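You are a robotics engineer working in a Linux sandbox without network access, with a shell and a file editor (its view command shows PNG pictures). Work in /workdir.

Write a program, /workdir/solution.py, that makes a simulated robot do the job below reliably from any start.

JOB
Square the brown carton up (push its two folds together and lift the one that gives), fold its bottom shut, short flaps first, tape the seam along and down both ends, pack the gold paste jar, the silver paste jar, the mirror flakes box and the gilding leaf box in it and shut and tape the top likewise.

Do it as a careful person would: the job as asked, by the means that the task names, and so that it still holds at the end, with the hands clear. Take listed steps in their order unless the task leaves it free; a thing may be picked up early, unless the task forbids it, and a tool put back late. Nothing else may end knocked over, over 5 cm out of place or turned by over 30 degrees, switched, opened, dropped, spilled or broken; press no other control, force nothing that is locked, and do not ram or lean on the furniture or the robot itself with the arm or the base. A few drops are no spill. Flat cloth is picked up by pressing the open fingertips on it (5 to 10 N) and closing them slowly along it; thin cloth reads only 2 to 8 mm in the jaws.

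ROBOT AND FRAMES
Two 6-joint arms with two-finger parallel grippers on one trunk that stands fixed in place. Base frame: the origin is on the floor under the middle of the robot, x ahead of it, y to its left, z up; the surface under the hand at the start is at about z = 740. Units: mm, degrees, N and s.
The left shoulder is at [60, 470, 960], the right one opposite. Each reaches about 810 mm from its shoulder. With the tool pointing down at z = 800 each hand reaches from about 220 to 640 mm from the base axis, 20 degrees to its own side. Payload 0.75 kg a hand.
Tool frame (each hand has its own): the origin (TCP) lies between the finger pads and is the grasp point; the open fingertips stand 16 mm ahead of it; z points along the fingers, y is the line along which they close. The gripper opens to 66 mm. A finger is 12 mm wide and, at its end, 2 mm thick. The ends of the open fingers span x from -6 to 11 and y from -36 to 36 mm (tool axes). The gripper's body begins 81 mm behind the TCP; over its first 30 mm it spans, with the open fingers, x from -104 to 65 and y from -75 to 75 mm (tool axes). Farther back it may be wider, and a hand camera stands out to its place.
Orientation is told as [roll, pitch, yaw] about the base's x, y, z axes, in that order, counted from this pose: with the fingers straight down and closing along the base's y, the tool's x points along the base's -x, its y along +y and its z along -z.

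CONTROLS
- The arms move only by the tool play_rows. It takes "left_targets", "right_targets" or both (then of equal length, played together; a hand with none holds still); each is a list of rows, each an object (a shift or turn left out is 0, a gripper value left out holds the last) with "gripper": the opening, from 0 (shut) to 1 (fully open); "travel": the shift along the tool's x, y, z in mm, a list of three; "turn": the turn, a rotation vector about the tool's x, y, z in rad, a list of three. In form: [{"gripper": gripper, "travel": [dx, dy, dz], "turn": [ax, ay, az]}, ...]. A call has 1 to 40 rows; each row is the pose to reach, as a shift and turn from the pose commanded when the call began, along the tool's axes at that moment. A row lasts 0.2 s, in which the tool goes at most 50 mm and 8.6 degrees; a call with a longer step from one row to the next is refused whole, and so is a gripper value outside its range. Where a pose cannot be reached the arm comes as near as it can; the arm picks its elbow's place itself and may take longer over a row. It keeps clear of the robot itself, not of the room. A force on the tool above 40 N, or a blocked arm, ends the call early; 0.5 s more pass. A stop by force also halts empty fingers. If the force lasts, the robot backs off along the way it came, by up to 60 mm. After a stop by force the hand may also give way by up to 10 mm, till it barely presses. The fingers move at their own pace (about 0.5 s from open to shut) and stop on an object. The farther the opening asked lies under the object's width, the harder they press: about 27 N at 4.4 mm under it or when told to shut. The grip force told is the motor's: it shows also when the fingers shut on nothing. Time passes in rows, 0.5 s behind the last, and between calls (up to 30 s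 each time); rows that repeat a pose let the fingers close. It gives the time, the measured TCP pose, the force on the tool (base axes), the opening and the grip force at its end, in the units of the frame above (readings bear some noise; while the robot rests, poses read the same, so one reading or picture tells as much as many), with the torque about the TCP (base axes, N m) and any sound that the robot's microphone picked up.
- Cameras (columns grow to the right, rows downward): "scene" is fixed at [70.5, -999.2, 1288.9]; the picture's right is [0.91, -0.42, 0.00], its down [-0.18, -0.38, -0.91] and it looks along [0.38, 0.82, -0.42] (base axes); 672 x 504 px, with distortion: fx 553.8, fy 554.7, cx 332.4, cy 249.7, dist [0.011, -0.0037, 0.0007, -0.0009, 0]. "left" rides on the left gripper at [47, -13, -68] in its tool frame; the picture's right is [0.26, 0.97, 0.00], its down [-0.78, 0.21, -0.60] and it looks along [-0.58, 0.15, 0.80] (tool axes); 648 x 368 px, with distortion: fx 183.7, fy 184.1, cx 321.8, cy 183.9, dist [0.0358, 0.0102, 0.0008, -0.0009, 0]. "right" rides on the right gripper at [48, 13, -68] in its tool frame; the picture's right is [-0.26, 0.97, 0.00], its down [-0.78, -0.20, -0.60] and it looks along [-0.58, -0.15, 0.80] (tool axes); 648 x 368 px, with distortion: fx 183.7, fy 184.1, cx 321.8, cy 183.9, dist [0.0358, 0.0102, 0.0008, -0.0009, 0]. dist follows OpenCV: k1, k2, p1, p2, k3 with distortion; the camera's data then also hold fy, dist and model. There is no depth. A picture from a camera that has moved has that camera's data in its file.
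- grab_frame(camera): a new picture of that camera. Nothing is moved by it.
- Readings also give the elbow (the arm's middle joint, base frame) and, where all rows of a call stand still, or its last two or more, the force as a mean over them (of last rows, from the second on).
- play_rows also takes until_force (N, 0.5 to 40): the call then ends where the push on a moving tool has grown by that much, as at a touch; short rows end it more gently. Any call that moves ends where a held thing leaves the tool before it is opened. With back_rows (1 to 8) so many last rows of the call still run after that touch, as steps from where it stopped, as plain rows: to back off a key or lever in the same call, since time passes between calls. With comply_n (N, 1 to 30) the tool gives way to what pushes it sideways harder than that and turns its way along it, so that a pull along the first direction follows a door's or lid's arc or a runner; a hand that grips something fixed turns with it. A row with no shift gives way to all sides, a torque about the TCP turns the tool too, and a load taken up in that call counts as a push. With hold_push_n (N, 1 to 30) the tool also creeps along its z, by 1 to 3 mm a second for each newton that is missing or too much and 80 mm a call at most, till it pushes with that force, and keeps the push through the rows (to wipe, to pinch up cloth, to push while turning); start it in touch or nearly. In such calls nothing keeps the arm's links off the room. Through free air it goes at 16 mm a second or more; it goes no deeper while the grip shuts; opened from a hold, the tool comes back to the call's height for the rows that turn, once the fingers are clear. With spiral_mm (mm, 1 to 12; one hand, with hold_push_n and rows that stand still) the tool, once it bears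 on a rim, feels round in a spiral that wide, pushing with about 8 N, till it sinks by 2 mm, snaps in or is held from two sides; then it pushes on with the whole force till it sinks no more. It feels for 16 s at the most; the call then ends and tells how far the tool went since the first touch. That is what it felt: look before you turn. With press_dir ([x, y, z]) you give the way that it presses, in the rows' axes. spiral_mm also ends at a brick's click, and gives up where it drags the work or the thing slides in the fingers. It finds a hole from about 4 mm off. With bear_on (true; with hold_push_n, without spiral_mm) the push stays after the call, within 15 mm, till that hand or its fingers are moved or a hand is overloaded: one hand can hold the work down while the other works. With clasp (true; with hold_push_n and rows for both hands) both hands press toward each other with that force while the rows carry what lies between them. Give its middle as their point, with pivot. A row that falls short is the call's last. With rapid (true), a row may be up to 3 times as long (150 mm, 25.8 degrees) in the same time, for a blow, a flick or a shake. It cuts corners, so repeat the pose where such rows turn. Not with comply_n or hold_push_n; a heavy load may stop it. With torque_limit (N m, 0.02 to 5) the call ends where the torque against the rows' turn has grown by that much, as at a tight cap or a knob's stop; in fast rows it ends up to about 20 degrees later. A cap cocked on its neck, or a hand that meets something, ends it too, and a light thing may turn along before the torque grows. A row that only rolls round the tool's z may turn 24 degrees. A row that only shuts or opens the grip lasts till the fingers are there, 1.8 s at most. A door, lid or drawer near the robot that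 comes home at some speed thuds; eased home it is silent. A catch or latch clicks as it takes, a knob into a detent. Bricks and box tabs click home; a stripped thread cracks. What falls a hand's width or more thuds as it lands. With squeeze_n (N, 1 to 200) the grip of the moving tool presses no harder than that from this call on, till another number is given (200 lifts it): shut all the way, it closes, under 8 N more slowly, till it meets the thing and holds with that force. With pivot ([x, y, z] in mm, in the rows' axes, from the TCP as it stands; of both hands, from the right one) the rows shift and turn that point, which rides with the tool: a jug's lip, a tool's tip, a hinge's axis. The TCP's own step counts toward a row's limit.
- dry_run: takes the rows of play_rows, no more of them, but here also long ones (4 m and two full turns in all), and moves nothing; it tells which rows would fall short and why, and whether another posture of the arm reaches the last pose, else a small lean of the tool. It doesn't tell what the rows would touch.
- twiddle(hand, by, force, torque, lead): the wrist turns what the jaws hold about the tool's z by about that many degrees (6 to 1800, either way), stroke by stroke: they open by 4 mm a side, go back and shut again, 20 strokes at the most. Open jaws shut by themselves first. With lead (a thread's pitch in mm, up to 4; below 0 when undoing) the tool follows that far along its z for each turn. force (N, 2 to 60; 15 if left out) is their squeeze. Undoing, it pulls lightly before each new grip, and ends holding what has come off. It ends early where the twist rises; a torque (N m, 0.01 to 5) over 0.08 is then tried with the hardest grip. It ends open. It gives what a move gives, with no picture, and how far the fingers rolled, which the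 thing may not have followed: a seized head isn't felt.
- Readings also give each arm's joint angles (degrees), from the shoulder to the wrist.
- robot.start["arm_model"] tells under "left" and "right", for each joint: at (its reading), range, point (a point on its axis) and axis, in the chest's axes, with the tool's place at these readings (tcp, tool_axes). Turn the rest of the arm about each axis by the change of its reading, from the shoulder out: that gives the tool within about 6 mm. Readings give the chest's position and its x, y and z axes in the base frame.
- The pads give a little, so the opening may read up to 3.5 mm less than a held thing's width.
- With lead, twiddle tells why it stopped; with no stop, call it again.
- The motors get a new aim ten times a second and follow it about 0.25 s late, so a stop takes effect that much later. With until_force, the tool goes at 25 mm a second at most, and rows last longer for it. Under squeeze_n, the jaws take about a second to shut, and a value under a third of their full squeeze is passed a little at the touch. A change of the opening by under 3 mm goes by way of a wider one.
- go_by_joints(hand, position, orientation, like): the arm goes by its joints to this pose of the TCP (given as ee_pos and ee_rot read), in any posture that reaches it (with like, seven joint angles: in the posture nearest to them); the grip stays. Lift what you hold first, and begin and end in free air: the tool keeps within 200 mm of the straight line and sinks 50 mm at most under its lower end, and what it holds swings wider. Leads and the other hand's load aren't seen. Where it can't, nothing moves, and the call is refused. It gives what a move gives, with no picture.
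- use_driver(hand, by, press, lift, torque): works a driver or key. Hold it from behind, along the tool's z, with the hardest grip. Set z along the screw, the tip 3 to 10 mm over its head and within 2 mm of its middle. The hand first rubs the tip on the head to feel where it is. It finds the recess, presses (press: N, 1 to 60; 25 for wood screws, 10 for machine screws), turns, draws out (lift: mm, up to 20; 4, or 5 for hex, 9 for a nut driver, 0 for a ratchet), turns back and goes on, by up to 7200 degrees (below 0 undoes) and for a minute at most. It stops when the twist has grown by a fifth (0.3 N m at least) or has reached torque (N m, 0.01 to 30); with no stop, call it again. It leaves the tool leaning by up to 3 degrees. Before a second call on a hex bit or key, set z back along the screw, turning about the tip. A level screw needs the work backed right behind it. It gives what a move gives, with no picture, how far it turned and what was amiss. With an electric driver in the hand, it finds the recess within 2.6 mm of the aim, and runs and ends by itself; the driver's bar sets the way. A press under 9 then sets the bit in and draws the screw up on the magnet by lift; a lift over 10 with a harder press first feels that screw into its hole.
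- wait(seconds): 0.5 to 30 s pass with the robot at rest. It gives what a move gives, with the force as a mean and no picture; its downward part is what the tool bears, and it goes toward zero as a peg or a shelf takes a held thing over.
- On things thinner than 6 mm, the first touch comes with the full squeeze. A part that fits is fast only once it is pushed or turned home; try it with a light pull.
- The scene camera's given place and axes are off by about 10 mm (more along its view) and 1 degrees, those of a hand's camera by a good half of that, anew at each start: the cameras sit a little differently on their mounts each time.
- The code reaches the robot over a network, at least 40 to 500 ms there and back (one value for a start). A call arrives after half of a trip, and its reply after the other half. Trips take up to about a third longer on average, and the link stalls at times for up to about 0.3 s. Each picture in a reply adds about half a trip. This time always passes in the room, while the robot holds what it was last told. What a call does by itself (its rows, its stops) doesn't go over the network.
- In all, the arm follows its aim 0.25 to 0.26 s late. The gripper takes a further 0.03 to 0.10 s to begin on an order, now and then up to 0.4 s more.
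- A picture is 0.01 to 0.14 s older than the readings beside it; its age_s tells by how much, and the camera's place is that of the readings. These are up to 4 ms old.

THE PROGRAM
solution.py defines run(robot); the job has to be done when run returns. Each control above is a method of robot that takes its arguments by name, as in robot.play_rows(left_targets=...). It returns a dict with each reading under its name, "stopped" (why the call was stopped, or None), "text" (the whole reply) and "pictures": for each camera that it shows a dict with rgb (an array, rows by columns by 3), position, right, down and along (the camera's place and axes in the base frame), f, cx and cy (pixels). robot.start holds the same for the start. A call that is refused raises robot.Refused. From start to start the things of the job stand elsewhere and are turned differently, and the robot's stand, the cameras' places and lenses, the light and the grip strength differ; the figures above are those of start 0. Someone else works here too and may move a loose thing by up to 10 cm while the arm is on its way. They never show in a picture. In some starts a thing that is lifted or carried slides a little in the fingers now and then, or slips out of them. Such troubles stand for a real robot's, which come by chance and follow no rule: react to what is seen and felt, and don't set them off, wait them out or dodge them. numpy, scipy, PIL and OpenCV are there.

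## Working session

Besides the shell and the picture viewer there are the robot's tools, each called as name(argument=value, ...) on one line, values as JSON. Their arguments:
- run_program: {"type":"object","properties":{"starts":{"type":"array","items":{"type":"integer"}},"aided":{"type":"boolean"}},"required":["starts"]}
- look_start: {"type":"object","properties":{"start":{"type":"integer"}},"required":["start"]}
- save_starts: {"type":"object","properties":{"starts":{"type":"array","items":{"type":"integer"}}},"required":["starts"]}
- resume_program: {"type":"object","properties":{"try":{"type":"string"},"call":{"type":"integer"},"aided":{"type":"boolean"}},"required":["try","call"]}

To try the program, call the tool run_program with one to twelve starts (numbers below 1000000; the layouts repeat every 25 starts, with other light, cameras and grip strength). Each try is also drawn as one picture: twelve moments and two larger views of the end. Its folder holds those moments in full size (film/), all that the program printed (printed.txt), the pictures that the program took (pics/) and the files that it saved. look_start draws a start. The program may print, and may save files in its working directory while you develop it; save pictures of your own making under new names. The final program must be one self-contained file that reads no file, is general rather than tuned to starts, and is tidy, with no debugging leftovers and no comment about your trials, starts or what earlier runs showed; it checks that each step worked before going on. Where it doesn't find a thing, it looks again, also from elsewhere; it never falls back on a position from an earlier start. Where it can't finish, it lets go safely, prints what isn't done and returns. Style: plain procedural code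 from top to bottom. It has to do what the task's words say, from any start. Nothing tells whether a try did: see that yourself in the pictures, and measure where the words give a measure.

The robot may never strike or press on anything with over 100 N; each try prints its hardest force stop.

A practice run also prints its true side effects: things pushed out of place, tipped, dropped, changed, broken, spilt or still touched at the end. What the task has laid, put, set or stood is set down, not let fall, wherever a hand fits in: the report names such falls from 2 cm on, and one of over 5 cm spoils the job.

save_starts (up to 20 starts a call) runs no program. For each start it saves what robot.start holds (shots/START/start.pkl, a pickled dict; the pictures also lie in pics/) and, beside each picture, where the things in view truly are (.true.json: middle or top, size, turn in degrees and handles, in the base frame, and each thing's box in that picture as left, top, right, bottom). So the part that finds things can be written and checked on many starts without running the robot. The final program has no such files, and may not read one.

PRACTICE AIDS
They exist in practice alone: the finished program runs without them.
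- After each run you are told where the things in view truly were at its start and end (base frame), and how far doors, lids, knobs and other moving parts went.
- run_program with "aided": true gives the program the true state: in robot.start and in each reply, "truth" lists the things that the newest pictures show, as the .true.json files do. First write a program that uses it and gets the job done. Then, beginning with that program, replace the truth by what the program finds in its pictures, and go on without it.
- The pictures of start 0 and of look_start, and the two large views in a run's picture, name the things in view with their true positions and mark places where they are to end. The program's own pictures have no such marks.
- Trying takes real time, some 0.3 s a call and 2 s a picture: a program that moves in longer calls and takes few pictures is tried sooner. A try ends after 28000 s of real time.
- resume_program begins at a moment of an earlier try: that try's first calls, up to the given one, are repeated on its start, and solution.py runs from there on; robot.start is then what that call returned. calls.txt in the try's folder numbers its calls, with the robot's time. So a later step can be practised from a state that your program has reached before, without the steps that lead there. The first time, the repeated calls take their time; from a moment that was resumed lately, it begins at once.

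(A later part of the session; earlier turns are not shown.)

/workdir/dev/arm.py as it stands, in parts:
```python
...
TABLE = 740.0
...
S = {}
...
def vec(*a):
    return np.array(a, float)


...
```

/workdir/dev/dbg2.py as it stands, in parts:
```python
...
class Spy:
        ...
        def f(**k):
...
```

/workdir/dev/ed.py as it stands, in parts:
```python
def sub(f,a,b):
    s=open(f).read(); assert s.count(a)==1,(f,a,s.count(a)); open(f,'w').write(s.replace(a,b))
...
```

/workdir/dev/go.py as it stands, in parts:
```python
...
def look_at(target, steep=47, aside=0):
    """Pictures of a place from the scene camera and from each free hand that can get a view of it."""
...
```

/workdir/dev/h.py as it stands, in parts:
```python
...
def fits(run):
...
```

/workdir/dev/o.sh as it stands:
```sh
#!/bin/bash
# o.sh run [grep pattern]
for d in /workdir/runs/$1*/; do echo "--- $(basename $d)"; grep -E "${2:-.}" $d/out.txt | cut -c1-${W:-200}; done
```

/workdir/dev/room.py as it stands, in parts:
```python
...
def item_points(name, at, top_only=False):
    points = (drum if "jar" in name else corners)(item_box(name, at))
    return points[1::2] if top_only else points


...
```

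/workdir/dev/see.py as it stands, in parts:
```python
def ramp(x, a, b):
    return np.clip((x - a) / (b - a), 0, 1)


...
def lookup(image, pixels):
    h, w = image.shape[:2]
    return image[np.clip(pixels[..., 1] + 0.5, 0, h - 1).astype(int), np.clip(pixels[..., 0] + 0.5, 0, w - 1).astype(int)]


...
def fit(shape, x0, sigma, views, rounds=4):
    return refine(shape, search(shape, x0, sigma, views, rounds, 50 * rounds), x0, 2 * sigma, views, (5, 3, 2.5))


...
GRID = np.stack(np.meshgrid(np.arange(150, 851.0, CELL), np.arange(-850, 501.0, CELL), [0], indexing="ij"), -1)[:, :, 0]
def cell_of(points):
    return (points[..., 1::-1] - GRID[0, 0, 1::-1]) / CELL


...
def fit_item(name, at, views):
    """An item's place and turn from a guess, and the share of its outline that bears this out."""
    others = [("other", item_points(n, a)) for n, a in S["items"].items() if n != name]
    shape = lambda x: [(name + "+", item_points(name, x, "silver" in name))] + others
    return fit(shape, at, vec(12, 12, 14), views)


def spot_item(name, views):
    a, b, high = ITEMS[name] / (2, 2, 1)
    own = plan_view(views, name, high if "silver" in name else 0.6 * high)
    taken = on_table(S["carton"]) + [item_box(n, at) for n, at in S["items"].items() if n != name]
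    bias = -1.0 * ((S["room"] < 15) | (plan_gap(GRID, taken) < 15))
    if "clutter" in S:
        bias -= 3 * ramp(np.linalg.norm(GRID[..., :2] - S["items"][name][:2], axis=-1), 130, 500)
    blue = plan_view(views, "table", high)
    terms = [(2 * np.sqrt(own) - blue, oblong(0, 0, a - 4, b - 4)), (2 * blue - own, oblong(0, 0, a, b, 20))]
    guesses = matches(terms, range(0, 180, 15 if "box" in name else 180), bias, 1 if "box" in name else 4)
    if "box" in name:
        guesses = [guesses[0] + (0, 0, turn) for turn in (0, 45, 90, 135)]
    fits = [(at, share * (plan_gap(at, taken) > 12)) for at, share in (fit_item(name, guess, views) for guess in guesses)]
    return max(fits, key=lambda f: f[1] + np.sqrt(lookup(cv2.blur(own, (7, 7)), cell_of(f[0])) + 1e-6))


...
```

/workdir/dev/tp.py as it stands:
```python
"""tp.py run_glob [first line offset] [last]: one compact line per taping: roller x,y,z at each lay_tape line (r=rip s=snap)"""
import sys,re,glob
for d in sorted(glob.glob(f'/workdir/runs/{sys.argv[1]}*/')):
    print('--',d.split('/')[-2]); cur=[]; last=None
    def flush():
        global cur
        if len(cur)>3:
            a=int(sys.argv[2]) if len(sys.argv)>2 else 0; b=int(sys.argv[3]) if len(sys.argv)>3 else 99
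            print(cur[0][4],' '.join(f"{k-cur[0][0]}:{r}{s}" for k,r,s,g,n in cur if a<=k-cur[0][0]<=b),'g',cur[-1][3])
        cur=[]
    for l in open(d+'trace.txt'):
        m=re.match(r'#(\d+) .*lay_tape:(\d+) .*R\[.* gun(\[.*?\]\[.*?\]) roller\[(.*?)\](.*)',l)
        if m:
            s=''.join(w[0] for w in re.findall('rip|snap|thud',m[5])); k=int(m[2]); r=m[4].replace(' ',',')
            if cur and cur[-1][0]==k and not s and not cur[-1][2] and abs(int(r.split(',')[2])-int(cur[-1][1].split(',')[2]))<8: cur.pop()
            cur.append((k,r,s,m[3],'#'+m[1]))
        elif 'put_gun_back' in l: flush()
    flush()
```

```bash
cd /workdir/dev; cat go.py; cat t6.py; cat t12.py; cat h.py
```

```text
BOTH = ("left", "right")
OTHER = {"left": "right", "right": "left"}
SHUT, OPEN = dict.fromkeys(BOTH, 0), dict.fromkeys(BOTH, 1)
WORK = vec(376, -30, -19)
REST = {h: (vec(310, -370 * SIDE[h], 1030), rot(Z, 20 * SIDE[h]) @ DOWN) for h in SIDE}


def tip(p, R, at=(3.5, 0, 16)):
    """The tool's pose that puts the fingertips at p."""
    return p - R @ at, R


def up(pose, z):
    return pose[0] + z * Z, pose[1]


def away(pose, mm):
    return pose[0] + mm * unit(Z - pose[1][:, 2]), pose[1]


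def slant(F, a, b, heading):
    """The tool pointing down, turned by heading and then tipped about F's x and y."""
    return F @ rot(vec(a, b, 0), 1) @ rot(Z, heading) @ DOWN


def bearing(hand, p):
    return np.degrees(np.arctan2(p[1] - shoulder(hand)[1], p[0] - shoulder(hand)[0]))


def stretch(hand, p):
    return np.linalg.norm(p[..., :2] - shoulder(hand)[:2], axis=-1)


def things(but=None):
    gun = gun_boxes(gun_on_table(S["gun"])) if but != "gun" and S["holds"]["right"] != "gun" else []
    return (S["carton"] if but != "carton" else []) + gun + [item_box(n, at) for n, at in S["items"].items() if n != but]


def route(hand, goal, other_q):
    """A joint path to the goal that keeps clear of everything, by way of higher places nearer the shoulder if need be."""
    start, best = aim(hand), (-999, None)
    for k, (rise, pull) in enumerate([(None, 0), (0, 15), (50, 30), (110, 70), (60, 150), (170, 130), (130, 240)]):
        stops = [] if rise is None else [
            (vec(*p[:2], max(start[0][2], goal[0][2]) + rise) - min(pull, stretch(hand, p) - 230) * vec(*cs(bearing(hand, p)), 0), R)
            for p, R in (start, goal)]
        path = [S["aim"][hand]]
        try:
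            for stop in stops + [goal]:
                path += swing_path(hand, stop, path[-1])
        except Trouble:
            continue
        opening = 66 * S["grip"][hand]
        gap = min(clearance(hand, path[1:], things() + [TABLE_TOP, STAND], opening), arm_gap({hand: path, OTHER[hand]: [other_q]}, opening))
        best = max(best, (gap - k / 2, path[1:]), key=lambda b: b[0])
        if gap > 15:
            break
    if best[0] < -8:
        raise Trouble(f"the {hand} hand has no clear way to {np.round(goal[0])}")
    return best[1]


def travel(goals, grip=None):
    """Move through free air, the hands in the order given where they can't go together."""
    ends, paths = dict(S["aim"]), {}
    S["grip"].update(grip or {})
    for hand, goal in goals.items():
        paths[hand] = route(hand, goal, ends[OTHER[hand]])
        ends[hand] = paths[hand][-1]
    if len(paths) == 1 or arm_gap(paths) > 15:
        return play(paths)
    for hand in paths:
        play({hand: paths[hand]})


def look(*names):
    return [view_of(name, S["robot"].grab_frame(camera=name)["pictures"][name]) for name in names]


def gaze(hand, target, far=370, steep=47, aside=0):
    """A pose on the hand's own side from which its camera sees the target over the fingers."""
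    R = rot(Z, bearing(hand, target) + aside) @ rot(Y, steep - 90) @ DOWN
    eye = target - far * R[:, 2]
    return tip(eye, R @ rot(Y, 12), (48, 13 * SIDE[hand], -68))


def look_at(target, steep=47, aside=0):
    """Pictures of a place from the scene camera and from each free hand that can get a view of it."""
    goals = {}
    for hand in BOTH:
        poses = [gaze(hand, target, far, s, aside) for far, s in ((370, steep), (350, 62), (330, 75), (450, 42), (560, 35))]
        for pose in poses * (not S["holds"][hand]):
            path = trace(hand, [pose])
            if path and ease(path) > 6 and stretch(hand, pose[0]) > 260:
                goals[hand] = pose
                break
    travel(goals, {hand: 1 for hand in goals})
    return look(*goals, "scene")


SURVEY = {"left": [(330, 260, 1000, 0, 10, 0), (260, 100, 970, -20, -10, -10), (300, 120, 910, -20, -30, -50),
                   (400, 100, 920, -30, 20, -120), (460, 280, 890, -40, 40, 10), (360, 140, 920, -50, 20, 30),
                   (280, 300, 980, -50, -40, 130), (300, 240, 940, -40, 30, 20)],
          "right": [(380, -180, 1020, 0, 10, 30), (260, -160, 1000, 20, -20, 30), (280, -440, 1020, 10, -40, 60),
                    (400, -460, 940, 40, 10, 60), (330, -450, 1000, 0, 10, -10), (460, -460, 940, 50, -30, -110),
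                    (260, -360, 960, 50, -30, -100), (400, -340, 980, 20, 10, 10)]}


def survey():
    """Look the table over from many sides, calibrate on the flat carton and find everything."""
    views = []
    for order in range(8), range(6, -1, -1):
        for k in order:
            swing({h: (vec(*p[k][:3]) + 25 * (order.step < 0) * Z, slant(np.eye(3), *p[k][3:])) for h, p in SURVEY.items()})
            views += look(*BOTH)
        views += look("scene")
        at, share = calibrate(views)
        if share > 0.6:
            break
    else:
        raise Trouble("I can't make out the flat carton")
    set_carton("lying", np.r_[at, 2.2])
    S["room"] = map_table(views)
    S["gun"] = spot_gun(views)[0]
    for name in sorted(ITEMS, key=lambda n: "silver" in n):
        S["items"][name], share = spot_item(name, views)
        if share < 0.35:
            find_item(name, [])
    S["clutter"] = map_clutter(views, things())


def find(what, at, fit_at, spot, views):
    """Fit a thing where it was; if it isn't there, search the pictures, then pictures from other places."""
    last = vec(*at[:2], TABLE)
    if views:
        at, share = fit_at(at, views)
        if share > (0.28 if np.linalg.norm(at[:2] - last[:2]) < 6 else 0.45):
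            return at
    for place in [last, last, vec(420, 120, TABLE), vec(520, -100, TABLE), vec(420, -380, TABLE)]:
        views = views[-4:] + look_at(place, 62, 25 * (-1)**len(views))
        at, share = spot(views)
        if share > 0.35:
            return at
    raise Trouble(f"I can't find the {what}")


def find_item(name, views):
    S["items"][name] = find(name, S["items"][name], lambda at, v: fit_item(name, at, v), lambda v: spot_item(name, v), views)


def carton_boxes(stance, x):
    """x holds the carton's place and turn, the angle between its walls and, standing, the bends of the upper flaps."""
    if stance == "lying":
        return panels(lying(*x), x[3])
    high, lower = (116.3, 0) if stance == "on its flaps" else (47.3, 90)
    return panels((vec(x[0], x[1], TABLE + high), rot(Z, x[2])), x[3], [*x[4:]] + [lower] * 4)


def set_carton(stance, x):
    S.update(stance=stance, at=x, carton=carton_boxes(stance, x))


def set_bends(short, long):
    set_carton(S["stance"], np.r_[S["at"][:4], short, short, long, long])


def fit_carton(stance, x, views, wide=1):
    near = [("other", corners(box)) for box in things("carton")]
    sigma = np.r_[7 * wide, 7 * wide, 2.5 * wide**0.7, 3 if x[3] > 10 else 0.5, 7, 7, 7, 7][:len(x)]
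    return fit(lambda v: carton_parts(carton_boxes(stance, v)) + near, x, sigma, views, 5 if wide == 1 else 10)


def find_carton():
    """Measure the carton from both sides, starting from how it should be or else from how it may be."""
    stance, at = S["stance"], S["at"]
    others = [np.r_[at[:3], wall] for wall in (2.2, 87, 65, 35)] if stance == "lying" else [
        np.r_[at[:4], a, a, b, c] for a, b, c in ((0, 0, 0), (80, 0, 0), (88, 45, 45), (88, 40, 0), (90, 90, 90), (0, -54, -54))]
    guesses = [(stance, at, 1), (stance, at, 3), *[(*m, 5) for m in S["maybe"]], *[(stance, x, 3) for x in others], (stance, at, 8)]
    for steep, aside in (47, 0), (62, 20), (40, -20):
        views = look_at(np.mean([box[0] for box in S["carton"]], 0), steep, aside)
        fits = []
        for stance, x, wide in guesses:
            fits.append((stance, *fit_carton(stance, x, views, wide)))
            if fits[-1][2] > 0.7:
                break
        stance, x, share = max(fits, key=lambda f: f[2])
        if share > 0.5:
            S["maybe"] = []
            return set_carton(stance, x)
    raise Trouble("the carton isn't as it should be")


def same_place(a, b):
    return np.linalg.norm(a[:2] - b[:2]) < 8 and abs(a[2] - b[2]) < 3.5


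def approach_carton(goals, grip):
    """Bring the hands up to the carton, and again if it has been moved meanwhile."""
    for _ in range(3):
        travel(goals(), grip)
        x, share = fit_carton(S["stance"], S["at"], look(*BOTH, "scene"))
        if share > 0.4 and same_place(x, S["at"]):
            return
        before = S["at"]
        find_carton()
        if same_place(before, S["at"]):
            return travel(goals(), grip)
    raise Trouble("the carton keeps moving")
import os; os.environ['OMP_NUM_THREADS']=os.environ['OPENBLAS_NUM_THREADS']='1'
exec(open('h.py').read())
from multiprocessing import Pool
def job(run):
  run=run.split('/')[-1]; out=run[-6:]+' '; last={}
  for d in fits(run):
    if d['kind']=='item' and sys.argv[1] in d['args'][0] and d['true'][0]<2000 and 'item:1052' not in d['where']:
        S.update(d['S']); n=d['args'][0]; t=d['true']
        if len(d['views'])>1:
            S['items'][n]=t+(50,50,0); r=spot_item(n,d['views']); k='S%d'%len(d['views'])
        else: r=fit_item(n,t+(3,-3,2),d['views']); k=''
        e=np.linalg.norm(r[0][:2]-t[:2]); out+=f"{k}{n[:2] if sys.argv[1]==' ' else ''}:{r[1]:.2f}{'(E%d)'%e if e>4 else ''} ".replace('0.','')
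  return out
for o in Pool(2).imap(job,sorted(sum((glob.glob('/workdir/runs/'+g) for g in sys.argv[2:]),[]))): print(o)
exec(open('h.py').read())
ims=[]
for d in fits(sys.argv[1]):
    if d['kind']=='item' and d['n'] in map(int,sys.argv[2:]):
        S.update(d['S']); name=d['args'][0]; v=[v for v in d['views'] if v['name']!='scene'][-1]; im=cv2.resize(v['rgb'][...,::-1],None,fx=2,fy=2)
        for at,c in (d['true'],(0,255,0)),(d['r'][0],(0,0,255)):
            P_=item_points(name,at); w,_,_=outline(v,[(name,P_)])
            for p in project(v,w@P_): cv2.circle(im,tuple(map(int,2*p+.5)),1,c,-1)
        ims.append(im[60:500,360:940])
cv2.imwrite('../v/a.png',np.hstack(ims))
import pickle,sys,glob
for f in 'arm cam room see go items flat box main'.split(): exec(compile(open(f'/workdir/dev/{f}.py').read(),f+'.py','exec'))
np.set_printoptions(precision=1, suppress=True, linewidth=200)
class R0: start={}
begin(R0)
def fits(run):
    V={};out=[]
    with open(glob.glob(f'/workdir/runs/{run}/fits.pkl')[0],'rb') as f:
        while 1:
            try: k,d=pickle.load(f)
            except EOFError: break
            if k=='view': V[d['id']]=d
            else: d['kind']=k; d['views']=[V[i] for i in d['views']]; out.append(d)
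    return out
def states(run): return pickle.load(open(glob.glob(f'/workdir/runs/{run}/states.pkl')[0],'rb'))
```

```bash
cd /workdir/dev; cat arm.py room.py
```

```text
from contextlib import suppress
from functools import partial
from itertools import product

import cv2
import numpy as np
from scipy.ndimage import correlate1d, gaussian_filter1d
from scipy.optimize import least_squares
from scipy.spatial.transform import Rotation as Rot

X, Y, Z = np.eye(3)
TABLE = 740.0
SIDE = {"left": -1, "right": 1}
DOWN = np.diag([-1.0, 1.0, -1.0])
FLANGE = np.array([[0, 0, 1.0], [0, 1, 0], [-1, 0, 0]])
HAND = 199.744
Q_MIN = np.array([-175, -104, 2, -175, -105, -175.0])
Q_MAX = np.array([175, 70, 178, 175, 126, 175.0])
# How far the servos give, in degrees per N m, and the dead band of their friction.
GIVE = np.array([0.3, 0.185, 0.12, 0.6, 0.3, 0.6])
STICK = np.array([0.13, 0.55, 0.42, 0.1, 0.2, 0.15])
STICK_LOAD = np.array([0, 0.08, 0, 0, 0, 0])
NOTHING = np.zeros((0, 4))

S = {}


class Trouble(Exception):
    pass


def vec(*a):
    return np.array(a, float)


def unit(v):
    return np.asarray(v, float) / (np.linalg.norm(v, axis=-1, keepdims=True) + 1e-12)


def cs(deg):
    return np.cos(np.radians(deg)), np.sin(np.radians(deg))


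def rot(axis, deg):
    return cv2.Rodrigues(np.asarray(axis, float) * np.radians(deg))[0]


def turn_of(R):
    return Rot.from_matrix(R).as_rotvec(degrees=True)


def wrap(a, period=360):
    return (a + period / 2) % period - period / 2


def frame(z, y):
    """Tool axes with the fingers along z and closing as nearly along y as can be."""
    z = unit(z)
    y = unit(y - z * (z @ y))
    return np.column_stack([np.cross(y, z), y, z])


def compose(a, b):
    return a[0] + a[1] @ b[0], a[1] @ b[1]


def inverse(a):
    return -a[1].T @ a[0], a[1].T


def nudge(a, x):
    return a[0] + x[:3], rot(x[3:6], 1) @ a[1]


def between(a, b, t):
    return a[0] + (b[0] - a[0]) * t, a[1] @ rot(turn_of(a[1].T @ b[1]), t)


def shoulder(hand):
    return vec(60, -470 * SIDE[hand], 960)


def chain(hand, q):
    """Tool pose, elbow, wrist and joint axes at the joint angles q."""
    s = SIDE[hand]
    R = rot(Z, s * q[0]) @ rot(Y, q[1])
    elbow = shoulder(hand) + R @ vec(59.55, 0, 300)
    R = R @ rot(Y, q[2] - 90)
    wrist = elbow + 300 * R[:, 0]
    axes = [s * Z, R[:, 1], R[:, 1], s * R[:, 0]]
    R = R @ rot(X, s * q[3]) @ rot(Y, q[4])
    axes += [R[:, 1], s * R[:, 0]]
    R = R @ rot(X, s * q[5])
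    return (wrist + HAND * R[:, 0], R @ FLANGE), elbow, wrist, np.array(axes)


def fk(hand, q):
    return chain(hand, q)[0]


def weight_torque(hand, q):
    (p, R), elbow, wrist, axes = chain(hand, q)
    base = shoulder(hand)
    kg, at = S["load"][hand]
    parts = [(0.79, base + 0.74 * (elbow - base), 2), (0.74, elbow + 0.57 * (wrist - elbow), 3),
             (0.81, p + R @ vec(-20, 0, -110), 6), (kg, p + R @ at, 6)]
    joints = np.array([base, base, elbow, wrist, wrist, wrist])
    torque = np.zeros(6)
    for mass, c, n in parts:
        arm = c - joints[:n]
        torque[:n] += mass * 9.81e-3 * (arm[:, 0] * axes[:n, 1] - arm[:, 1] * axes[:n, 0])
    return torque


def ik(hand, pose, near=None):
    """Joint angles for a tool pose (elbow up), or None where it is out of reach."""
    s = SIDE[hand]
    w = pose[0] - HAND * pose[1][:, 2] - shoulder(hand)
    d, upper = np.linalg.norm(w), np.hypot(59.55, 300)
    if not 20 < d < upper + 300:
        return None
    waist, rise = np.degrees([np.arctan2(w[1], w[0]), np.arcsin(w[2] / d)])
    q1 = 90 - rise - np.degrees(np.arccos((upper**2 + d * d - 300**2) / (2 * upper * d)) + np.arctan2(59.55, 300))
    dip = np.degrees(np.arccos((300**2 + d * d - upper**2) / (600 * d))) - rise
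    M = (rot(Z, waist) @ rot(Y, dip)).T @ pose[1] @ FLANGE.T
    a, b, c = np.degrees([np.arctan2(M[1, 0], -M[2, 0]), np.arccos(np.clip(M[0, 0], -1, 1)), np.arctan2(M[0, 1], M[0, 2])])
    ways = [vec(s * waist, q1, dip - q1 + 90, wrap(s * a + f), k * b, wrap(s * c + f)) for f, k in ((0, 1), (180, -1))]
    return ways[0] if near is None else min(ways, key=lambda q: np.abs(q - near).sum())


def read_pose(hand):
    r = S["last"]
    return vec(*r[hand + "_ee_pos"]), Rot.from_euler("xyz", r[hand + "_ee_rot"], degrees=True).as_matrix() @ DOWN


def read_joints(hand):
    told = np.delete(vec(*S["last"][hand + "_joint angles"]), 2)
    fine = ik(hand, read_pose(hand), told)
    return fine if fine is not None and np.abs(fine - told).max() < 0.5 else told


def true_joints(hand):
    return read_joints(hand) + S["offset"][hand]


def pose_at(hand, q):
    return compose(S["base"][hand], fk(hand, q))


def joints_for(hand, pose, near=None):
    return ik(hand, compose(inverse(S["base"][hand]), pose), near)


def tool(hand):
    return pose_at(hand, true_joints(hand))


def aim(hand):
    return pose_at(hand, S["aim"][hand])


def width(hand):
    return S["last"][hand + "_gripper_width"]


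def resend(hand):
    p, R = S["sent"][hand]
    S["last"] = S["robot"].go_by_joints(hand=hand, position=p.tolist(), like=S["last"][hand + "_joint angles"],
                                        orientation=Rot.from_matrix(R @ DOWN).as_euler("xyz", degrees=True).tolist())


def resync(hand):
    """Take the place where the arm stands as its aim, and tell it so."""
    for key in "lean", "trim":
        S[key][hand] = np.zeros(6)
    S["aim"][hand] = true_joints(hand)
    S["sent"][hand] = command(hand, S["aim"][hand], np.zeros(3))
    resend(hand)


def begin(robot):
    S.clear()
    S.update(robot=robot, last=robot.start, sent={}, aim={}, lean={}, trim={}, push={}, grip={h: 1.0 for h in SIDE},
             offset={h: np.zeros(6) for h in SIDE}, mount={h: np.zeros(6) for h in ("left", "right", "scene")},
             load={h: (0.0, np.zeros(3)) for h in SIDE}, held={h: NOTHING for h in SIDE},
             base={h: (np.zeros(3), np.eye(3)) for h in SIDE}, point={h: np.zeros(3) for h in SIDE},
             holds={h: None for h in SIDE}, items={}, packed={}, maybe=[])


def push_torque(hand, q, force):
    (p, R), elbow, wrist, axes = chain(hand, q)
    return np.cross(axes, p + R @ S["point"][hand] - np.array([shoulder(hand)] * 2 + [elbow] + [wrist] * 3)) @ force / 1000


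def command(hand, q, force, eased=False):
    """The pose to ask for so that the soft, sticky joints come to rest at q and push with this force."""
    S["lean"][hand] = np.clip(S["lean"][hand] + (q - S["aim"][hand]) / 0.12, -1, 1)
    S["aim"][hand], S["push"][hand] = q, force
    torque = push_torque(hand, q, force) - weight_torque(hand, q)
    ahead = S["lean"][hand] * (STICK + STICK_LOAD * np.abs(torque)) * (not eased)
    return fk(hand, q - S["offset"][hand] + GIVE * torque + ahead + S["trim"][hand])


def steps(a, b, mm, deg):
    return max(np.linalg.norm(b[0] - a[0]) / mm, np.linalg.norm(turn_of(a[1].T @ b[1])) / deg)


def send(poses):
    """Play rows that lead through these poses. Gives the reason if the call was stopped."""
    rows = {}
    for h in poses:
        moves = [compose(inverse(S["sent"][h]), pose) for pose in poses[h]]
        rows[h + "_targets"] = [{"gripper": S["grip"][h], "travel": p.tolist(), "turn": np.radians(turn_of(R)).tolist()} for p, R in moves]
    S["last"] = S["robot"].play_rows(**rows)
    S["sent"].update({h: poses[h][-1] for h in poses})
    return S["last"]["stopped"]


def pace(hand, a, b):
    """The rows that a joint step takes; a stretched or laden arm goes slowly."""
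    laden = S["load"][hand][0] > 0
    return max(abs(b[1] - a[1]) / 2.4, abs(b[2] - a[2]) / 4.5) * (laden or min(a[2], b[2]) < 50)


def play(paths, grip=None, push=None):
    """Play joint paths while the pushes change evenly. Friction in the joints reads as force, and a stop comes from how
    much that reading changes within a call, so a strained arm is eased in a call of its own first."""
    strained = [h for h in paths if np.linalg.norm(S["last"][h + "_contact_force"] + S["push"][h]) > 14]
    why = strained and send({h: [command(h, S["aim"][h], S["push"][h], True)] for h in strained})
    S["grip"].update(grip or {})
    count = max(map(len, paths.values()))
    paths = {h: np.array(path + path[-1:] * (count - len(path))) for h, path in paths.items()}
    push = {h: (push or {}).get(h, S["push"][h]) for h in paths}
    forces = {h: np.linspace(S["push"][h], push[h], count + 1) for h in paths}
    asked = {h: [S["sent"][h]] for h in paths}
    for k in range(count):
        n = max(pace(h, S["aim"][h], paths[h][k]) for h in paths)
        new = {h: command(h, paths[h][k], forces[h][k + 1]) for h in paths}
        n = int(max(n, *(steps(asked[h][-1], new[h], 49, 8.4) for h in paths))) + 1
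        for h in paths:
            asked[h] += [between(asked[h][-1], new[h], (i + 1) / n) for i in range(n)]
    for first in range(1, len(asked[h]), 40):
        why = why or send({h: asked[h][first:first + 40] for h in paths})
    if not why and any(steps(tool(h), aim(h), 45, 14) > 1 for h in paths):
        why = "a hand didn't get where it was sent"
    if why:
        for h in SIDE:
            (resync if h in paths else resend)(h)
        if "left the tool" not in why or any(S["holds"].values()):
            raise Trouble(why)
        k = np.argmin(sum(np.abs(paths[h] - S["aim"][h]).sum(1) for h in paths))
        play({h: list(paths[h][k:]) for h in paths}, push=push)


def solve(hand, poses, q=None):
    q = S["aim"][hand] if q is None else q
    path = []
    for pose in poses:
        q, before = joints_for(hand, pose, q), q
        if q is None or (q < Q_MIN + 1).any() or (q > Q_MAX - 1).any() or np.abs(q - before).max() > 45:
            raise Trouble(f"the {hand} hand can't reach {np.round(pose[0])}")
        path.append(q)
    return path


def move(goals, mm=30, deg=7, grip=None, push=None):
    """Straight moves of one or both hands, at mm and deg a row."""
    n = int(max(steps(aim(h), g, mm, deg) for h, g in goals.items())) + 1
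    play({h: solve(h, [between(aim(h), g, (k + 1) / n) for k in range(n)]) for h, g in goals.items()}, grip, push)


def swing_path(hand, goal, q0):
    """Joint path through free air: the wrist turns by its joints while the fingertips keep to a line."""
    q1, p0 = joints_for(hand, goal), pose_at(hand, q0)[0]
    if q1 is None:
        raise Trouble(f"the {hand} hand can't reach {np.round(goal[0])}")
    n = int(max(np.abs(q1 - q0).max() / 7.5, np.linalg.norm(goal[0] - p0) / 42)) + 1
    path = []
    for t in np.arange(1, n + 1) / n:
        q = q0 + (q1 - q0) * t
        low = p0[2] + (goal[0][2] - p0[2]) * t - pose_at(hand, q)[0][2]
        reach = np.linalg.norm((fk(hand, q)[0] - shoulder(hand))[:2])
        q[1] -= np.degrees(max(low, 0) / reach)
        path.append(q)
    return path


def swing(goals, grip=None):
    play({h: swing_path(h, g, S["aim"][h]) for h, g in goals.items()}, grip)


def hold(hands, rows=1, grip=None, push=None):
    play({h: [S["aim"][h]] * rows for h in hands}, grip, push)


def jaws(hand, opening):
    hold([hand], 2, {hand: opening})
    return width(hand)


def settle(*hands, within=1.5):
    """In free air: creep on until the hands are where they were sent."""
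    for _ in range(3):
        off = [h for h in hands if np.linalg.norm(tool(h)[0] - aim(h)[0]) > within]
        if not off:
            return
        for h in off:
            miss = S["aim"][h] - true_joints(h)
            stuck = miss * S["lean"][h] > 0
            S["trim"][h] = np.clip(np.where(stuck, S["trim"][h] + 0.8 * miss, 0.5 * S["trim"][h] + 0.3 * miss), -1.5, 1.5)
            S["lean"][h] = np.where(np.abs(miss) > 0.08, np.sign(miss), S["lean"][h])
        hold(off)


def hand_balls(hand, opening):
    """Balls (x, y, z, radius in the tool's frame) that cover the hand; the first twelve are the fingers."""
    fingers = [(x, s * (opening / 2 + y), z, r) for x, y, z, r in ((3.5, 2, 11, 5), (2, 5, -5, 10), (-10, 12, -25, 11), (10, 12, -25, 11),
                                                                  (-16, 16, -48, 14), (16, 16, -48, 14)) for s in (-1, 1)]
    bar = [(x, y, -85, 16) for x in (-10, 10) for y in (-63, -38, -13, 13, 38, 63)]
    return np.array(fingers + bar + [(54, 13 * SIDE[hand], -82, 13), (33, 13 * SIDE[hand], -84, 9), (-92, 0, -113, 30),
                                     (-52, 0, -125, 20), (-8, 0, -120, 34), (0, 0, -155, 38), (0, 0, -200, 36)])


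def arm_balls(hand, q, opening, held=None):
    pose, elbow, wrist, _ = chain(hand, q)
    balls = np.vstack([hand_balls(hand, opening), (held or S["held"])[hand]])
    t = np.arange(1, 7)[:, None] / 6
    points = np.vstack([pose[0] + balls[:, :3] @ pose[1].T, wrist + t * (elbow - wrist), elbow + t[:4] * (shoulder(hand) - elbow)])
    return S["base"][hand][0] + points @ S["base"][hand][1].T, np.r_[balls[:, 3], [36] * 10]


def box_distance(points, box):
    p, R, half = box
    d = np.abs((points - p) @ R) - half
    return np.linalg.norm(np.maximum(d, 0), axis=-1) + np.minimum(d.max(-1), 0)


def clearance(hand, path, boxes, opening=66, first=0):
    """The least gap between the arm on this path and the boxes, leaving out the first balls."""
    balls = [arm_balls(hand, q, opening) for q in path]
    points = np.array([p[first:] for p, _ in balls])
    return min([(box_distance(points, box) - balls[0][1][first:]).min() for box in boxes] + [999])


def arm_gap(paths, opening=66):
    gaps = []
    for k in range(max(map(len, paths.values()))):
        (a, ra), (b, rb) = [arm_balls(h, paths[h][min(k, len(paths[h]) - 1)], opening) for h in SIDE]
        gaps.append((np.linalg.norm(a[:, None] - b, axis=2) - ra[:, None] - rb).min())
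    return min(gaps)


def ease(path):
    """Degrees that a joint path keeps from the joints' ends, the stretched elbow and the straight wrist."""
    q = np.array(path)
    return min((q - Q_MIN).min(), (Q_MAX - q).min(), (q[:, 2].min() - 20) / 2, np.abs(q[:, 4]).min() - 6)


def trace(hand, poses, q=None):
    """The joint path through these poses, or None where the arm can't follow them."""
    path = []
    for pose in poses:
        q = joints_for(hand, pose, q)
        if q is None or (path and np.abs(q - path[-1]).max() > 25):
            return None
        path.append(q)
    return path


TABLE_TOP = (vec(500, 0, TABLE - 100), np.eye(3), vec(1000, 2000, 100))
STAND = (vec(-120, 0, 733), np.eye(3), vec(300, 605, 100))
BOARD, FLAP = 3.4, 72
CORNERS = np.array([(x, y, z) for x in (-1, 1) for y in (-1, 1) for z in (-1, 1)])
ITEMS = {"gold paste jar": vec(52, 52, 36), "silver paste jar": vec(52, 52, 36),
         "mirror flakes box": vec(80, 46, 34), "gilding leaf box": vec(85, 50, 28)}
ROLLER, GUN_GRIP = vec(141.5, -51, 0), vec(-56, -17, 0)


def corners(box):
    return box[0] + (CORNERS * box[2]) @ box[1].T


def block(pose, middle, half):
    return pose[0] + pose[1] @ middle, pose[1], vec(*half)


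def drum(box):
    ring = [(*cs(a), z) for a in range(0, 360, 15) for z in (-1, 1)]
    return box[0] + (ring * box[2]) @ box[1].T


def panels(C, wall=90, bends=(0,) * 8):
    """The carton's walls and flaps as boxes. C's x runs along the seam and its z toward the end whose flaps are the
    first four bends: the short ones at -x and +x, then the long ones at -y and +y."""
    c, s = cs(wall)
    walls = [(-100 * X, vec(-s, -c, 0), 70, 41.6), (100 * X, vec(s, c, 0), 70, 41.6),
             (vec(70 * c, -70 * s, 0), -Y, 100, 45.5), (vec(-70 * c, 70 * s, 0), Y, 100, 45.5)]
    boxes = []
    for k, (middle, out, half, high) in enumerate(walls):
        middle, along = middle + out * BOARD / 2, vec(out[1], -out[0], 0)
        boxes.append((middle, np.column_stack([along, out, Z]), vec(half + 1, BOARD / 2, high + 1)))
        for end, bend in (1, bends[k]), (-1, bends[k + 4]):
            R = rot(along, end * bend) @ np.column_stack([along, out, Z])
            boxes.append((middle + end * (high * Z + FLAP / 2 * R[:, 2]), R, vec(half - 3, BOARD / 2, FLAP / 2)))
    return [compose(C, box) + box[2:] for box in boxes]


def lying(x, y, yaw, wall):
    """The carton's pose as it lies on a long wall with its middle at x, y; z is toward the top flaps."""
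    c, s = cs(wall)
    return compose((vec(x, y, TABLE), rot(Z, yaw)), (vec(70 * c, 0, BOARD + 70 * s), rot(X, -90)))


def item_box(name, at):
    return vec(at[0], at[1], TABLE + ITEMS[name][2] / 2), rot(Z, at[2]), ITEMS[name] / 2


def item_points(name, at, top_only=False):
    points = (drum if "jar" in name else corners)(item_box(name, at))
    return points[1::2] if top_only else points


def gun_on_table(at):
    return vec(at[0], at[1], TABLE + 29), rot(Z, at[2])


def gun_boxes(G):
    return [block(G, vec(-88, -17, 0), (65, 11, 17)), block(G, vec(36.5, 8.5, 0), (54, 54, 25)), block(G, vec(110, -40, 0), (44, 24, 29))]


def on_table(boxes):
    return [box for box in boxes if corners(box)[:, 2].min() < TABLE + 45]


def plan_gap(points, boxes):
    """How far points are from the boxes, seen from above."""
    gaps = [np.full(points.shape[:-1], 999.0)]
    for box in boxes:
        (x, y), size, yaw = cv2.minAreaRect(corners(box)[:, :2].astype(np.float32))
        gaps.append(box_distance(points, (vec(x, y, 0), rot(Z, yaw), vec(*size, 9999) / 2)))
    return np.min(gaps, 0)


def gun_parts(G):
    return [("handle", corners(gun_boxes(G)[0])), ("roll", drum(gun_boxes(G)[1]))]
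```

```bash
cd /workdir/dev; time python3 t6.py gold '056*' '055*' '054*' 2>&1 | cut -c1-200
```

```text
tart77 
art104 S17:76 :88 :70 
art106 S17:60 :78(E5) :64(E6) :51 
art109 S17:66 :72 :77 
art112 S17:74 :70 :63 :67 :68 :74 :67 
tart88 S17:71(E4) :74 :72(E4) 
tart91 S17:63 :65 :53 
tart95 S17:68 :86 :56 :83(E4) :87(E4) :84 
tart99 S17:79 :81 :67 :81 :84 :67 :88 
art101 S17:73(E8) :86(E8) :79(E8) 
art103 S17:67 :84(E6) :35(E6) :86(E6) :79(E5) :56(E4) 
art115 S17:82 :86 :84 :86 :91 :84 
art118 S17:89 :81 :72 :35(E9) S3:59(E190) :00(E4) S3:86 :35(E8) S3:52(E189) :00(E4) S3:86 :33(E7) S3:50(E189) :00(E4) S3:86 :19(E6) S3:60(E188) :26(E7) :12(E6) S3:57(E188) :00(E4) S3:86 :28(E8) S3:53(
art122 S17:81 :67 :70 
art123 S17:73 :56 :44 :41 :48 :51 
art124 S17:77 :81 :84 :70 :65 :72 
art137 S17:62(E5) :58(E8) :74(E7) 
real	0m45.554s
user	1m15.773s
sys	0m6.747s
```

```bash
cd /workdir/dev; cat ed.py; python3 - <<'E'
exec(open('ed.py').read())
sub('see.py','''    shape = lambda x: [(name + "+", item_points(name, x, "silver" in name))] + others
    return fit(shape, at, vec(12, 12, 14), views)
''','''    fits = []
    for colour in name + "+", name:
        fits.append(fit(lambda x: [(colour, item_points(name, x, "silver" in name))] + others, at, vec(12, 12, 14), views))
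        if fits[-1][1] > 0.6:
            break
    return max(fits, key=lambda f: f[1])
''')
E
python3 t6.py gold '056*118' '056*123' '056*103' '055*106' 2>&1 | cut -c1-300; ./o.sh 056 'TROUBLE|END' | cut -c1-200 | grep -A12 118
```

```text
def sub(f,a,b):
    s=open(f).read(); assert s.count(a)==1,(f,a,s.count(a)); open(f,'w').write(s.replace(a,b))
def cut(f,a,b,new):
    s=open(f).read(); i=s.index(a); j=s.index(b,i) if b else len(s); open(f,'w').write(s[:i]+new+s[j:])
art106 S17:60 :78(E5) :64(E6) :51 
art103 S17:65 :84(E6) :51(E7) :86(E6) :79(E5) :65(E6) 
art118 S17:89 :81 :72 :40 S3:59(E190) :00(E4) S3:86 :49 S3:52 :00(E4) S3:86 :47 S3:55 :00(E4) S3:86 :42 S3:56 :42 :44 S3:53 :00(E4) S3:86 :44 S3:51 :00(E4) S3:86 :42 S3:58 :51 :49 S3:50 :44 S3:53 :00(E4) S3:86 :49 S3:54 :00(E4) S3:86 :49 S3:57 :47 :44 S3:58 :00(E4) S3:86 :44 S3:56 :00(E4) S3:86 :51 
art123 S17:73 :63(E4) :44 :41 :48 :51 
--- 056_start118
TROUBLE Trouble("I didn't get hold of the gold paste jar") [('pack', 1812), ('take_item', 1073)]
TROUBLE Trouble("I didn't get hold of the gold paste jar") [('pack', 1812), ('take_item', 1073)]
TROUBLE Trouble("I didn't get hold of the gold paste jar") [('pack', 1812), ('take_item', 1073)]
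TROUBLE Trouble("I didn't get hold of the gold paste jar") [('pack', 1812), ('take_item', 1073)]
END C[371 -28 -10 90 47 0] B:,,,90 T:90,90,90,90 gil[-2 -20 -75]t0 real 1438 calls 783 sim 1143.3
--- 056_start122
END C[371 -28 -9 90 47 0] B:,,90, T:90,90,90,90 mir[66 -17 -69]t0 real 1093 calls 561 sim 939.8
--- 056_start123
END C[374 -30 -11 90 47 0] B:,,90,90 T:90,90,90,90  real 1272 calls 617 sim 1102.0
--- 056_start124
TROUBLE Trouble('forced') [('square_up', 1365), ('raise_fold', 1344), ('arc', 1319), ('play', 2029)]
TROUBLE Trouble('the tape tore off early') [('tape_seam', 1744), ('lay_tape', 1720), ('roll', 1677)]
```

```bash
cd /workdir/dev; python3 - <<'E'
exec(open('ed.py').read())
sub('see.py','''        bias -= 3 * ramp(np.linalg.norm(GRID[..., :2] - S["items"][name][:2], axis=-1), 130, 500)
''','''        bias -= 3 * ramp(np.linalg.norm(GRID[..., :2] - S["items"][name][:2], axis=-1), 130, 500) + 0.5 * (S["clutter"] < 10)
''')
sub('see.py','''    return max(fits, key=lambda f: f[1] + np.sqrt(lookup(cv2.blur(own, (7, 7)), cell_of(f[0])) + 1e-6))
''','''    return max(fits, key=lambda f: f[1] + lookup(np.sqrt(cv2.blur(own, (7, 7)) + 1e-6) + np.maximum(bias, -1) / 3, cell_of(f[0])))
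''')
sub('go.py','''    last = vec(*at[:2], TABLE)
    if views:
        at, share = fit_at(at, views)
        if share > (0.28 if np.linalg.norm(at[:2] - last[:2]) < 6 else 0.45):
            return at
    for place in [last, last, vec(420, 120, TABLE), vec(520, -100, TABLE), vec(420, -380, TABLE)]:
        views = views[-4:] + look_at(place, 62, 25 * (-1)**len(views))
        at, share = spot(views)
        if share > 0.35:
            return at
''','''    for k, place in enumerate([None, at[:2], at[:2], (420, 120), (520, -100), (420, -380)]):
        if k:
            views = views[-4:] + look_at(vec(*place, TABLE), 62, 25 * (-1)**k)
        new, share = fit_at(at, views)
        if share > (0.3 if np.linalg.norm(new[:2] - at[:2]) < 8 else 0.45) + 0.15 * (k > 0):
            return new
        new, share = spot(views) if k else (at, 0)
        if share > 0.35:
            return new
''')
E
python3 t6.py gold '056*118' 2>&1 | cut -c1-100; python3 tp.py 056 6 21 | cut -c1-260
```

```text
art118 S17:89 :81 :72 :40 S3:45 :00(E4) S3:86 :49 S3:52 :00(E4) S3:86 :47 S3:55 :00(E4) S3:86 :42 S3
-- 056_start101
#203 6:91,2,44 6:123,1,21 7:116,3,-45 7:115,-1,-45r 7:115,0,-45 7:114,1,-25r 8:114,1,-24 8:114,2,-7r 9:114,2,-6 9:80,3,11 10:68,-1,11 11:68,-2,10r 12:33,-4,11r 21:-82,-2,10rrr g [0 1 -2][8 -3 -6]
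#516 6:126,0,26 7:116,2,-40 7:115,-2,-40r 7:115,2,-41 7:116,-1,-28 7:128,14,-43s 7:118,16,-46 7:114,13,-42r 7:116,12,-43 7:116,10,-31r 8:116,10,-10r 9:80,15,11r 10:70,8,11 11:69,11,11r 12:33,7,11rr 21:-82,11,11rrr g [3 1 -1][5 1 -5]
-- 056_start103
#250 6:95,11,36 6:128,-10,16 7:114,-9,-51 7:115,-6,-35r 8:114,-8,-15r 9:115,-8,-14 9:104,-5,7 10:83,-5,11 11:80,-4,11r 12:46,-11,10r 21:-63,-18,10 g [3 1 -4][-5 -1 2]
#342 6:88,13,39 6:124,3,15 7:117,5,-50 7:115,5,-32r 8:115,5,-33 8:117,6,-15r 9:116,6,-15 9:103,6,7 10:80,5,10 11:80,5,10r 12:45,4,10r 21:-71,7,10rrrr g [2 0 -4][2 -3 -5]
-- 056_start115
#170 6:91,1,40 6:127,3,19 7:127,3,20 7:116,2,-46 7:114,2,-47r 7:115,1,-32 7:142,12,-48s 7:116,15,-49 7:116,17,-31 7:115,-5,-50 7:115,-5,-35r 8:116,-6,-13r 9:116,-5,-13 9:106,-6,7 10:89,-6,11 11:89,-6,11r 12:53,-16,9r 21:-58,-14,11s g [4 0 0][-4 -1 5]
#242 6:93,-33,33 6:127,-1,18 7:124,-3,18 7:118,-4,-50 7:115,-2,-47r 7:115,2,-48 7:116,1,-30r 8:116,1,-29 8:114,2,-12r 9:114,2,-11 9:102,3,9 10:87,4,11 11:86,4,10 11:85,3,10r 12:51,3,10r 21:-64,8,10rrr g [2 -1 1][3 -1 -6]
-- 056_start118
#217 6:97,-5,39 6:129,2,18 7:128,1,19 7:117,5,-47 7:115,4,-32r 8:115,4,-32 8:114,5,-11r 9:114,5,-11 9:103,8,9 10:87,6,11 11:85,6,10 11:86,5,10r 12:52,6,10r 21:-64,14,10rrr g [4 1 -2][2 -1 -6]
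#674 6:124,1,25 7:114,1,-38 7:116,6,-39r 7:115,5,-27 7:148,17,-42s 7:116,21,-41 7:117,21,-27 7:116,-2,-41 7:115,1,-42r 7:115,2,-29 7:141,10,-45s 7:114,17,-41 7:114,14,-30r 8:114,15,-3r 9:97,17,13 10:84,12,14 11:83,10,11r 12:47,7,10r 21:-67,10,10rrr g [7 0 0][1
-- 056_start122
#210 6:95,1,41 6:132,3,22 7:115,3,-42 7:115,7,-26r 8:115,6,-26 8:116,3,-11r 9:116,4,-11 9:92,11,11 10:81,9,11 11:82,9,10r 12:44,7,10r 21:-73,5,10rrrr g [4 3 -3][1 -1 -6]
#486 6:124,2,20 7:127,2,21 7:115,0,-42 7:115,3,-42r 7:114,3,-30 7:135,9,-48s 7:115,10,-44 7:113,14,-46r 7:115,15,-33r 8:115,14,-11r 9:100,15,10 10:77,12,11 11:78,12,10r 12:43,4,10r 21:-70,10,10rrrr g [7 3 -1][5 -1 -6]
-- 056_start123
#186 6:96,-2,37 6:128,-2,24 7:131,-2,26 7:122,1,-38 7:115,1,-38r 7:115,2,-39 7:116,4,-26 7:146,13,-42s 7:116,15,-39 7:115,18,-40r 7:115,20,-27 7:114,0,-42 7:117,0,-26 7:145,8,-45s 7:116,11,-42 7:115,15,-43r 7:115,13,-31 8:115,13,-31 8:116,13,-10r 9:116,12,-9 9
#524 6:128,1,24 7:119,4,-40 7:115,1,-39r 7:114,5,-41 7:116,6,-28 7:142,13,-44s 7:115,21,-42 7:117,18,-30 7:116,-3,-43 7:116,2,-44r 7:115,-2,-31r 8:116,0,-9r 9:97,3,11 10:80,3,12 11:79,2,10r 12:43,-4,10r 21:-69,1,10rrrr g [2 2 0][3 -1 -5]
-- 056_start124
#233 6:99,-14,40 6:131,-1,22 7:115,-4,-45 7:117,2,-45r 7:116,3,-27 7:141,14,-49s 7:116,17,-48 7:115,22,-30 7:115,-1,-50 7:116,1,-32r 8:115,2,-12 9:115,2,-14r 9:104,0,7 10:91,-3,11 11:90,-4,11r 12:59,-12,9r 21:-58,-14,11s g [1 4 2][-2 -2 4]
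#305 6:90,-9,40 6:124,5,21 7:115,1,-47 7:116,4,-47r 7:115,4,-31r 8:114,5,-8r 9:114,5,-8 9:89,9,11 10:79,3,10 11:79,4,10r 12:45,5,10r 21:-71,12,10rrrr g [-3 2 3][2 -5 -6]
-- 056_start137
#177 6:91,10,36 6:126,4,23 7:116,2,-44 7:116,-1,-44r 7:115,2,-45 7:115,3,-27r 8:115,3,-9r 9:116,4,-8 9:81,4,13r 10:69,1,11 11:68,2,11r 12:35,0,11r 21:-81,10,11rrr g [2 2 -4][6 -2 -6]
#548 6:127,1,21 7:119,2,-43 7:116,-1,-42r 7:115,2,-44 7:116,3,-30r 8:115,4,-8r 9:83,3,11 10:68,5,11 11:70,5,11r 12:34,-1,10r 21:-80,5,10rrr g [2 2 -4][5 -3 -6]
```

```bash
cd /workdir/dev; cat tp.py tq.py; python3 tq.py 056 | cut -c1-200
```

```text
"""tp.py run_glob [first line offset] [last]: one compact line per taping: roller x,y,z at each lay_tape line (r=rip s=snap)"""
import sys,re,glob
for d in sorted(glob.glob(f'/workdir/runs/{sys.argv[1]}*/')):
    print('--',d.split('/')[-2]); cur=[]; last=None
    def flush():
        global cur
        if len(cur)>3:
            a=int(sys.argv[2]) if len(sys.argv)>2 else 0; b=int(sys.argv[3]) if len(sys.argv)>3 else 99
            print(cur[0][4],' '.join(f"{k-cur[0][0]}:{r}{s}" for k,r,s,g,n in cur if a<=k-cur[0][0]<=b),'g',cur[-1][3])
        cur=[]
    for l in open(d+'trace.txt'):
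        m=re.match(r'#(\d+) .*lay_tape:(\d+) .*R\[.* gun(\[.*?\]\[.*?\]) roller\[(.*?)\](.*)',l)
        if m:
            s=''.join(w[0] for w in re.findall('rip|snap|thud',m[5])); k=int(m[2]); r=m[4].replace(' ',',')
            if cur and cur[-1][0]==k and not s and not cur[-1][2] and abs(int(r.split(',')[2])-int(cur[-1][1].split(',')[2]))<8: cur.pop()
            cur.append((k,r,s,m[3],'#'+m[1]))
        elif 'put_gun_back' in l: flush()
    flush()
import sys,re,glob,numpy as np,collections
np.set_printoptions(precision=0,suppress=True,linewidth=200)
T=collections.defaultdict(list)
for pat in sys.argv[1:]:
  for d in sorted(glob.glob(f'/workdir/runs/{pat}*/')):
    cur={}
    for l in open(d+'trace.txt'):
        m=re.match(r'#(\d+) .*lay_tape:(\d+) .*R\[.*?\]e\[(.*?)\]F\[(.*?)\]w([\d.]+).* C\[(.*?)\].* gun\[(.*?)\]\[(.*?)\] roller\[(.*?)\](.*)',l)
        if m: cur[int(m[2])]=np.array(' '.join(m.group(9,7,8,3,5,6)).split(),float)[:16]
        elif 'put_gun_back' in l:
            if len(cur)>10:
                k0=min(cur)
                for k,v in cur.items(): T[k-k0].append(v-np.r_[np.zeros(13),cur[k0][13:]])
            cur={}
f=lambda v:','.join('%d'%round(x) for x in v)
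for k in sorted(T):
    a=np.array(T[k]); m,s=a.mean(0),a.std(0)
    print(k,len(a),' '.join(f"{n}[{f(m[i:j])}]±[{f(s[i:j])}]" for n,i,j in(('roller',0,3),('slid',3,6),('turn',6,9),('e',9,12),('C',13,16))),'w%.1f'%m[12])
0 13 roller[88,-103,59]±[3,10,4] slid[-1,3,-3]±[2,2,2] turn[-1,1,0]±[1,2,1] e[0,0,-3]±[1,1,2] C[0,0,0]±[0,0,0] w21.7
4 13 roller[93,-2,38]±[3,11,3] slid[0,3,-3]±[2,2,2] turn[-1,1,0]±[1,2,1] e[0,1,-3]±[1,1,1] C[0,0,0]±[0,0,0] w21.7
6 13 roller[126,2,21]±[2,2,3] slid[0,3,-3]±[2,2,2] turn[-1,1,0]±[1,2,0] e[0,1,-3]±[1,1,2] C[0,0,0]±[0,0,0] w21.7
7 13 roller[115,6,-30]±[1,5,2] slid[2,3,-2]±[3,2,2] turn[-2,1,6]±[1,2,0] e[-4,4,-2]±[1,1,3] C[0,0,0]±[1,0,0] w22.6
8 13 roller[115,6,-10]±[1,5,3] slid[2,4,-3]±[3,2,2] turn[-2,2,6]±[1,2,0] e[-4,4,-4]±[1,1,2] C[0,0,0]±[1,0,0] w22.6
9 13 roller[93,9,11]±[9,5,2] slid[2,3,-2]±[3,1,2] turn[-1,2,3]±[1,2,2] e[-5,4,-2]±[1,1,2] C[0,0,0]±[0,0,0] w21.9
10 13 roller[78,6,11]±[7,5,1] slid[3,3,-3]±[3,2,2] turn[-1,2,2]±[1,2,2] e[0,1,-1]±[1,1,2] C[0,0,0]±[0,0,0] w21.7
11 13 roller[78,6,10]±[7,4,0] slid[3,3,-3]±[3,2,2] turn[-1,2,2]±[1,2,2] e[0,0,2]±[1,1,2] C[0,0,0]±[0,0,0] w21.7
12 13 roller[42,3,10]±[6,4,0] slid[3,3,-2]±[3,2,2] turn[-1,1,2]±[1,2,1] e[2,-1,2]±[1,1,2] C[0,0,0]±[0,0,0] w21.7
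21 13 roller[-73,8,10]±[6,4,0] slid[2,3,-2]±[2,2,2] turn[-1,1,2]±[1,1,1] e[2,-1,2]±[1,1,2] C[0,0,0]±[0,0,0] w21.7
23 13 roller[-82,5,10]±[4,5,1] slid[2,2,-2]±[3,2,2] turn[-2,0,5]±[1,1,1] e[1,0,-1]±[1,1,2] C[0,0,0]±[0,0,0] w22.3
24 13 roller[-93,4,10]±[4,4,1] slid[1,3,-2]±[3,2,2] turn[-1,0,5]±[1,2,1] e[1,0,-1]±[1,1,1] C[0,0,0]±[0,0,0] w22.3
25 13 roller[-101,6,9]±[4,5,1] slid[3,2,-2]±[3,2,2] turn[-1,0,0]±[0,1,1] e[-1,0,-2]±[1,1,1] C[0,0,0]±[0,0,0] w21.7
26 13 roller[-129,5,2]±[2,5,3] slid[3,2,-1]±[3,2,2] turn[-1,1,-1]±[1,1,1] e[0,0,-2]±[1,2,1] C[0,0,0]±[0,0,0] w21.7
28 13 roller[-118,0,-42]±[1,7,3] slid[3,0,0]±[3,2,2] turn[4,-2,-7]±[1,1,1] e[1,0,2]±[2,1,1] C[0,0,0]±[0,0,0] w22.7
30 13 roller[-120,-2,-39]±[1,7,3] slid[3,0,-1]±[3,2,2] turn[4,-2,-7]±[2,1,1] e[2,-1,-1]±[1,1,1] C[0,0,0]±[0,0,0] w22.7
35 13 roller[-155,-2,-43]±[3,6,3] slid[3,0,-1]±[3,2,2] turn[4,-2,-6]±[1,1,1] e[-1,1,-2]±[1,1,1] C[0,0,0]±[0,0,0] w22.3
36 13 roller[-160,0,54]±[2,7,3] slid[3,1,-1]±[3,1,2] turn[4,-2,-6]±[2,1,0] e[0,1,-3]±[1,1,2] C[0,0,0]±[0,0,0] w22.1
```

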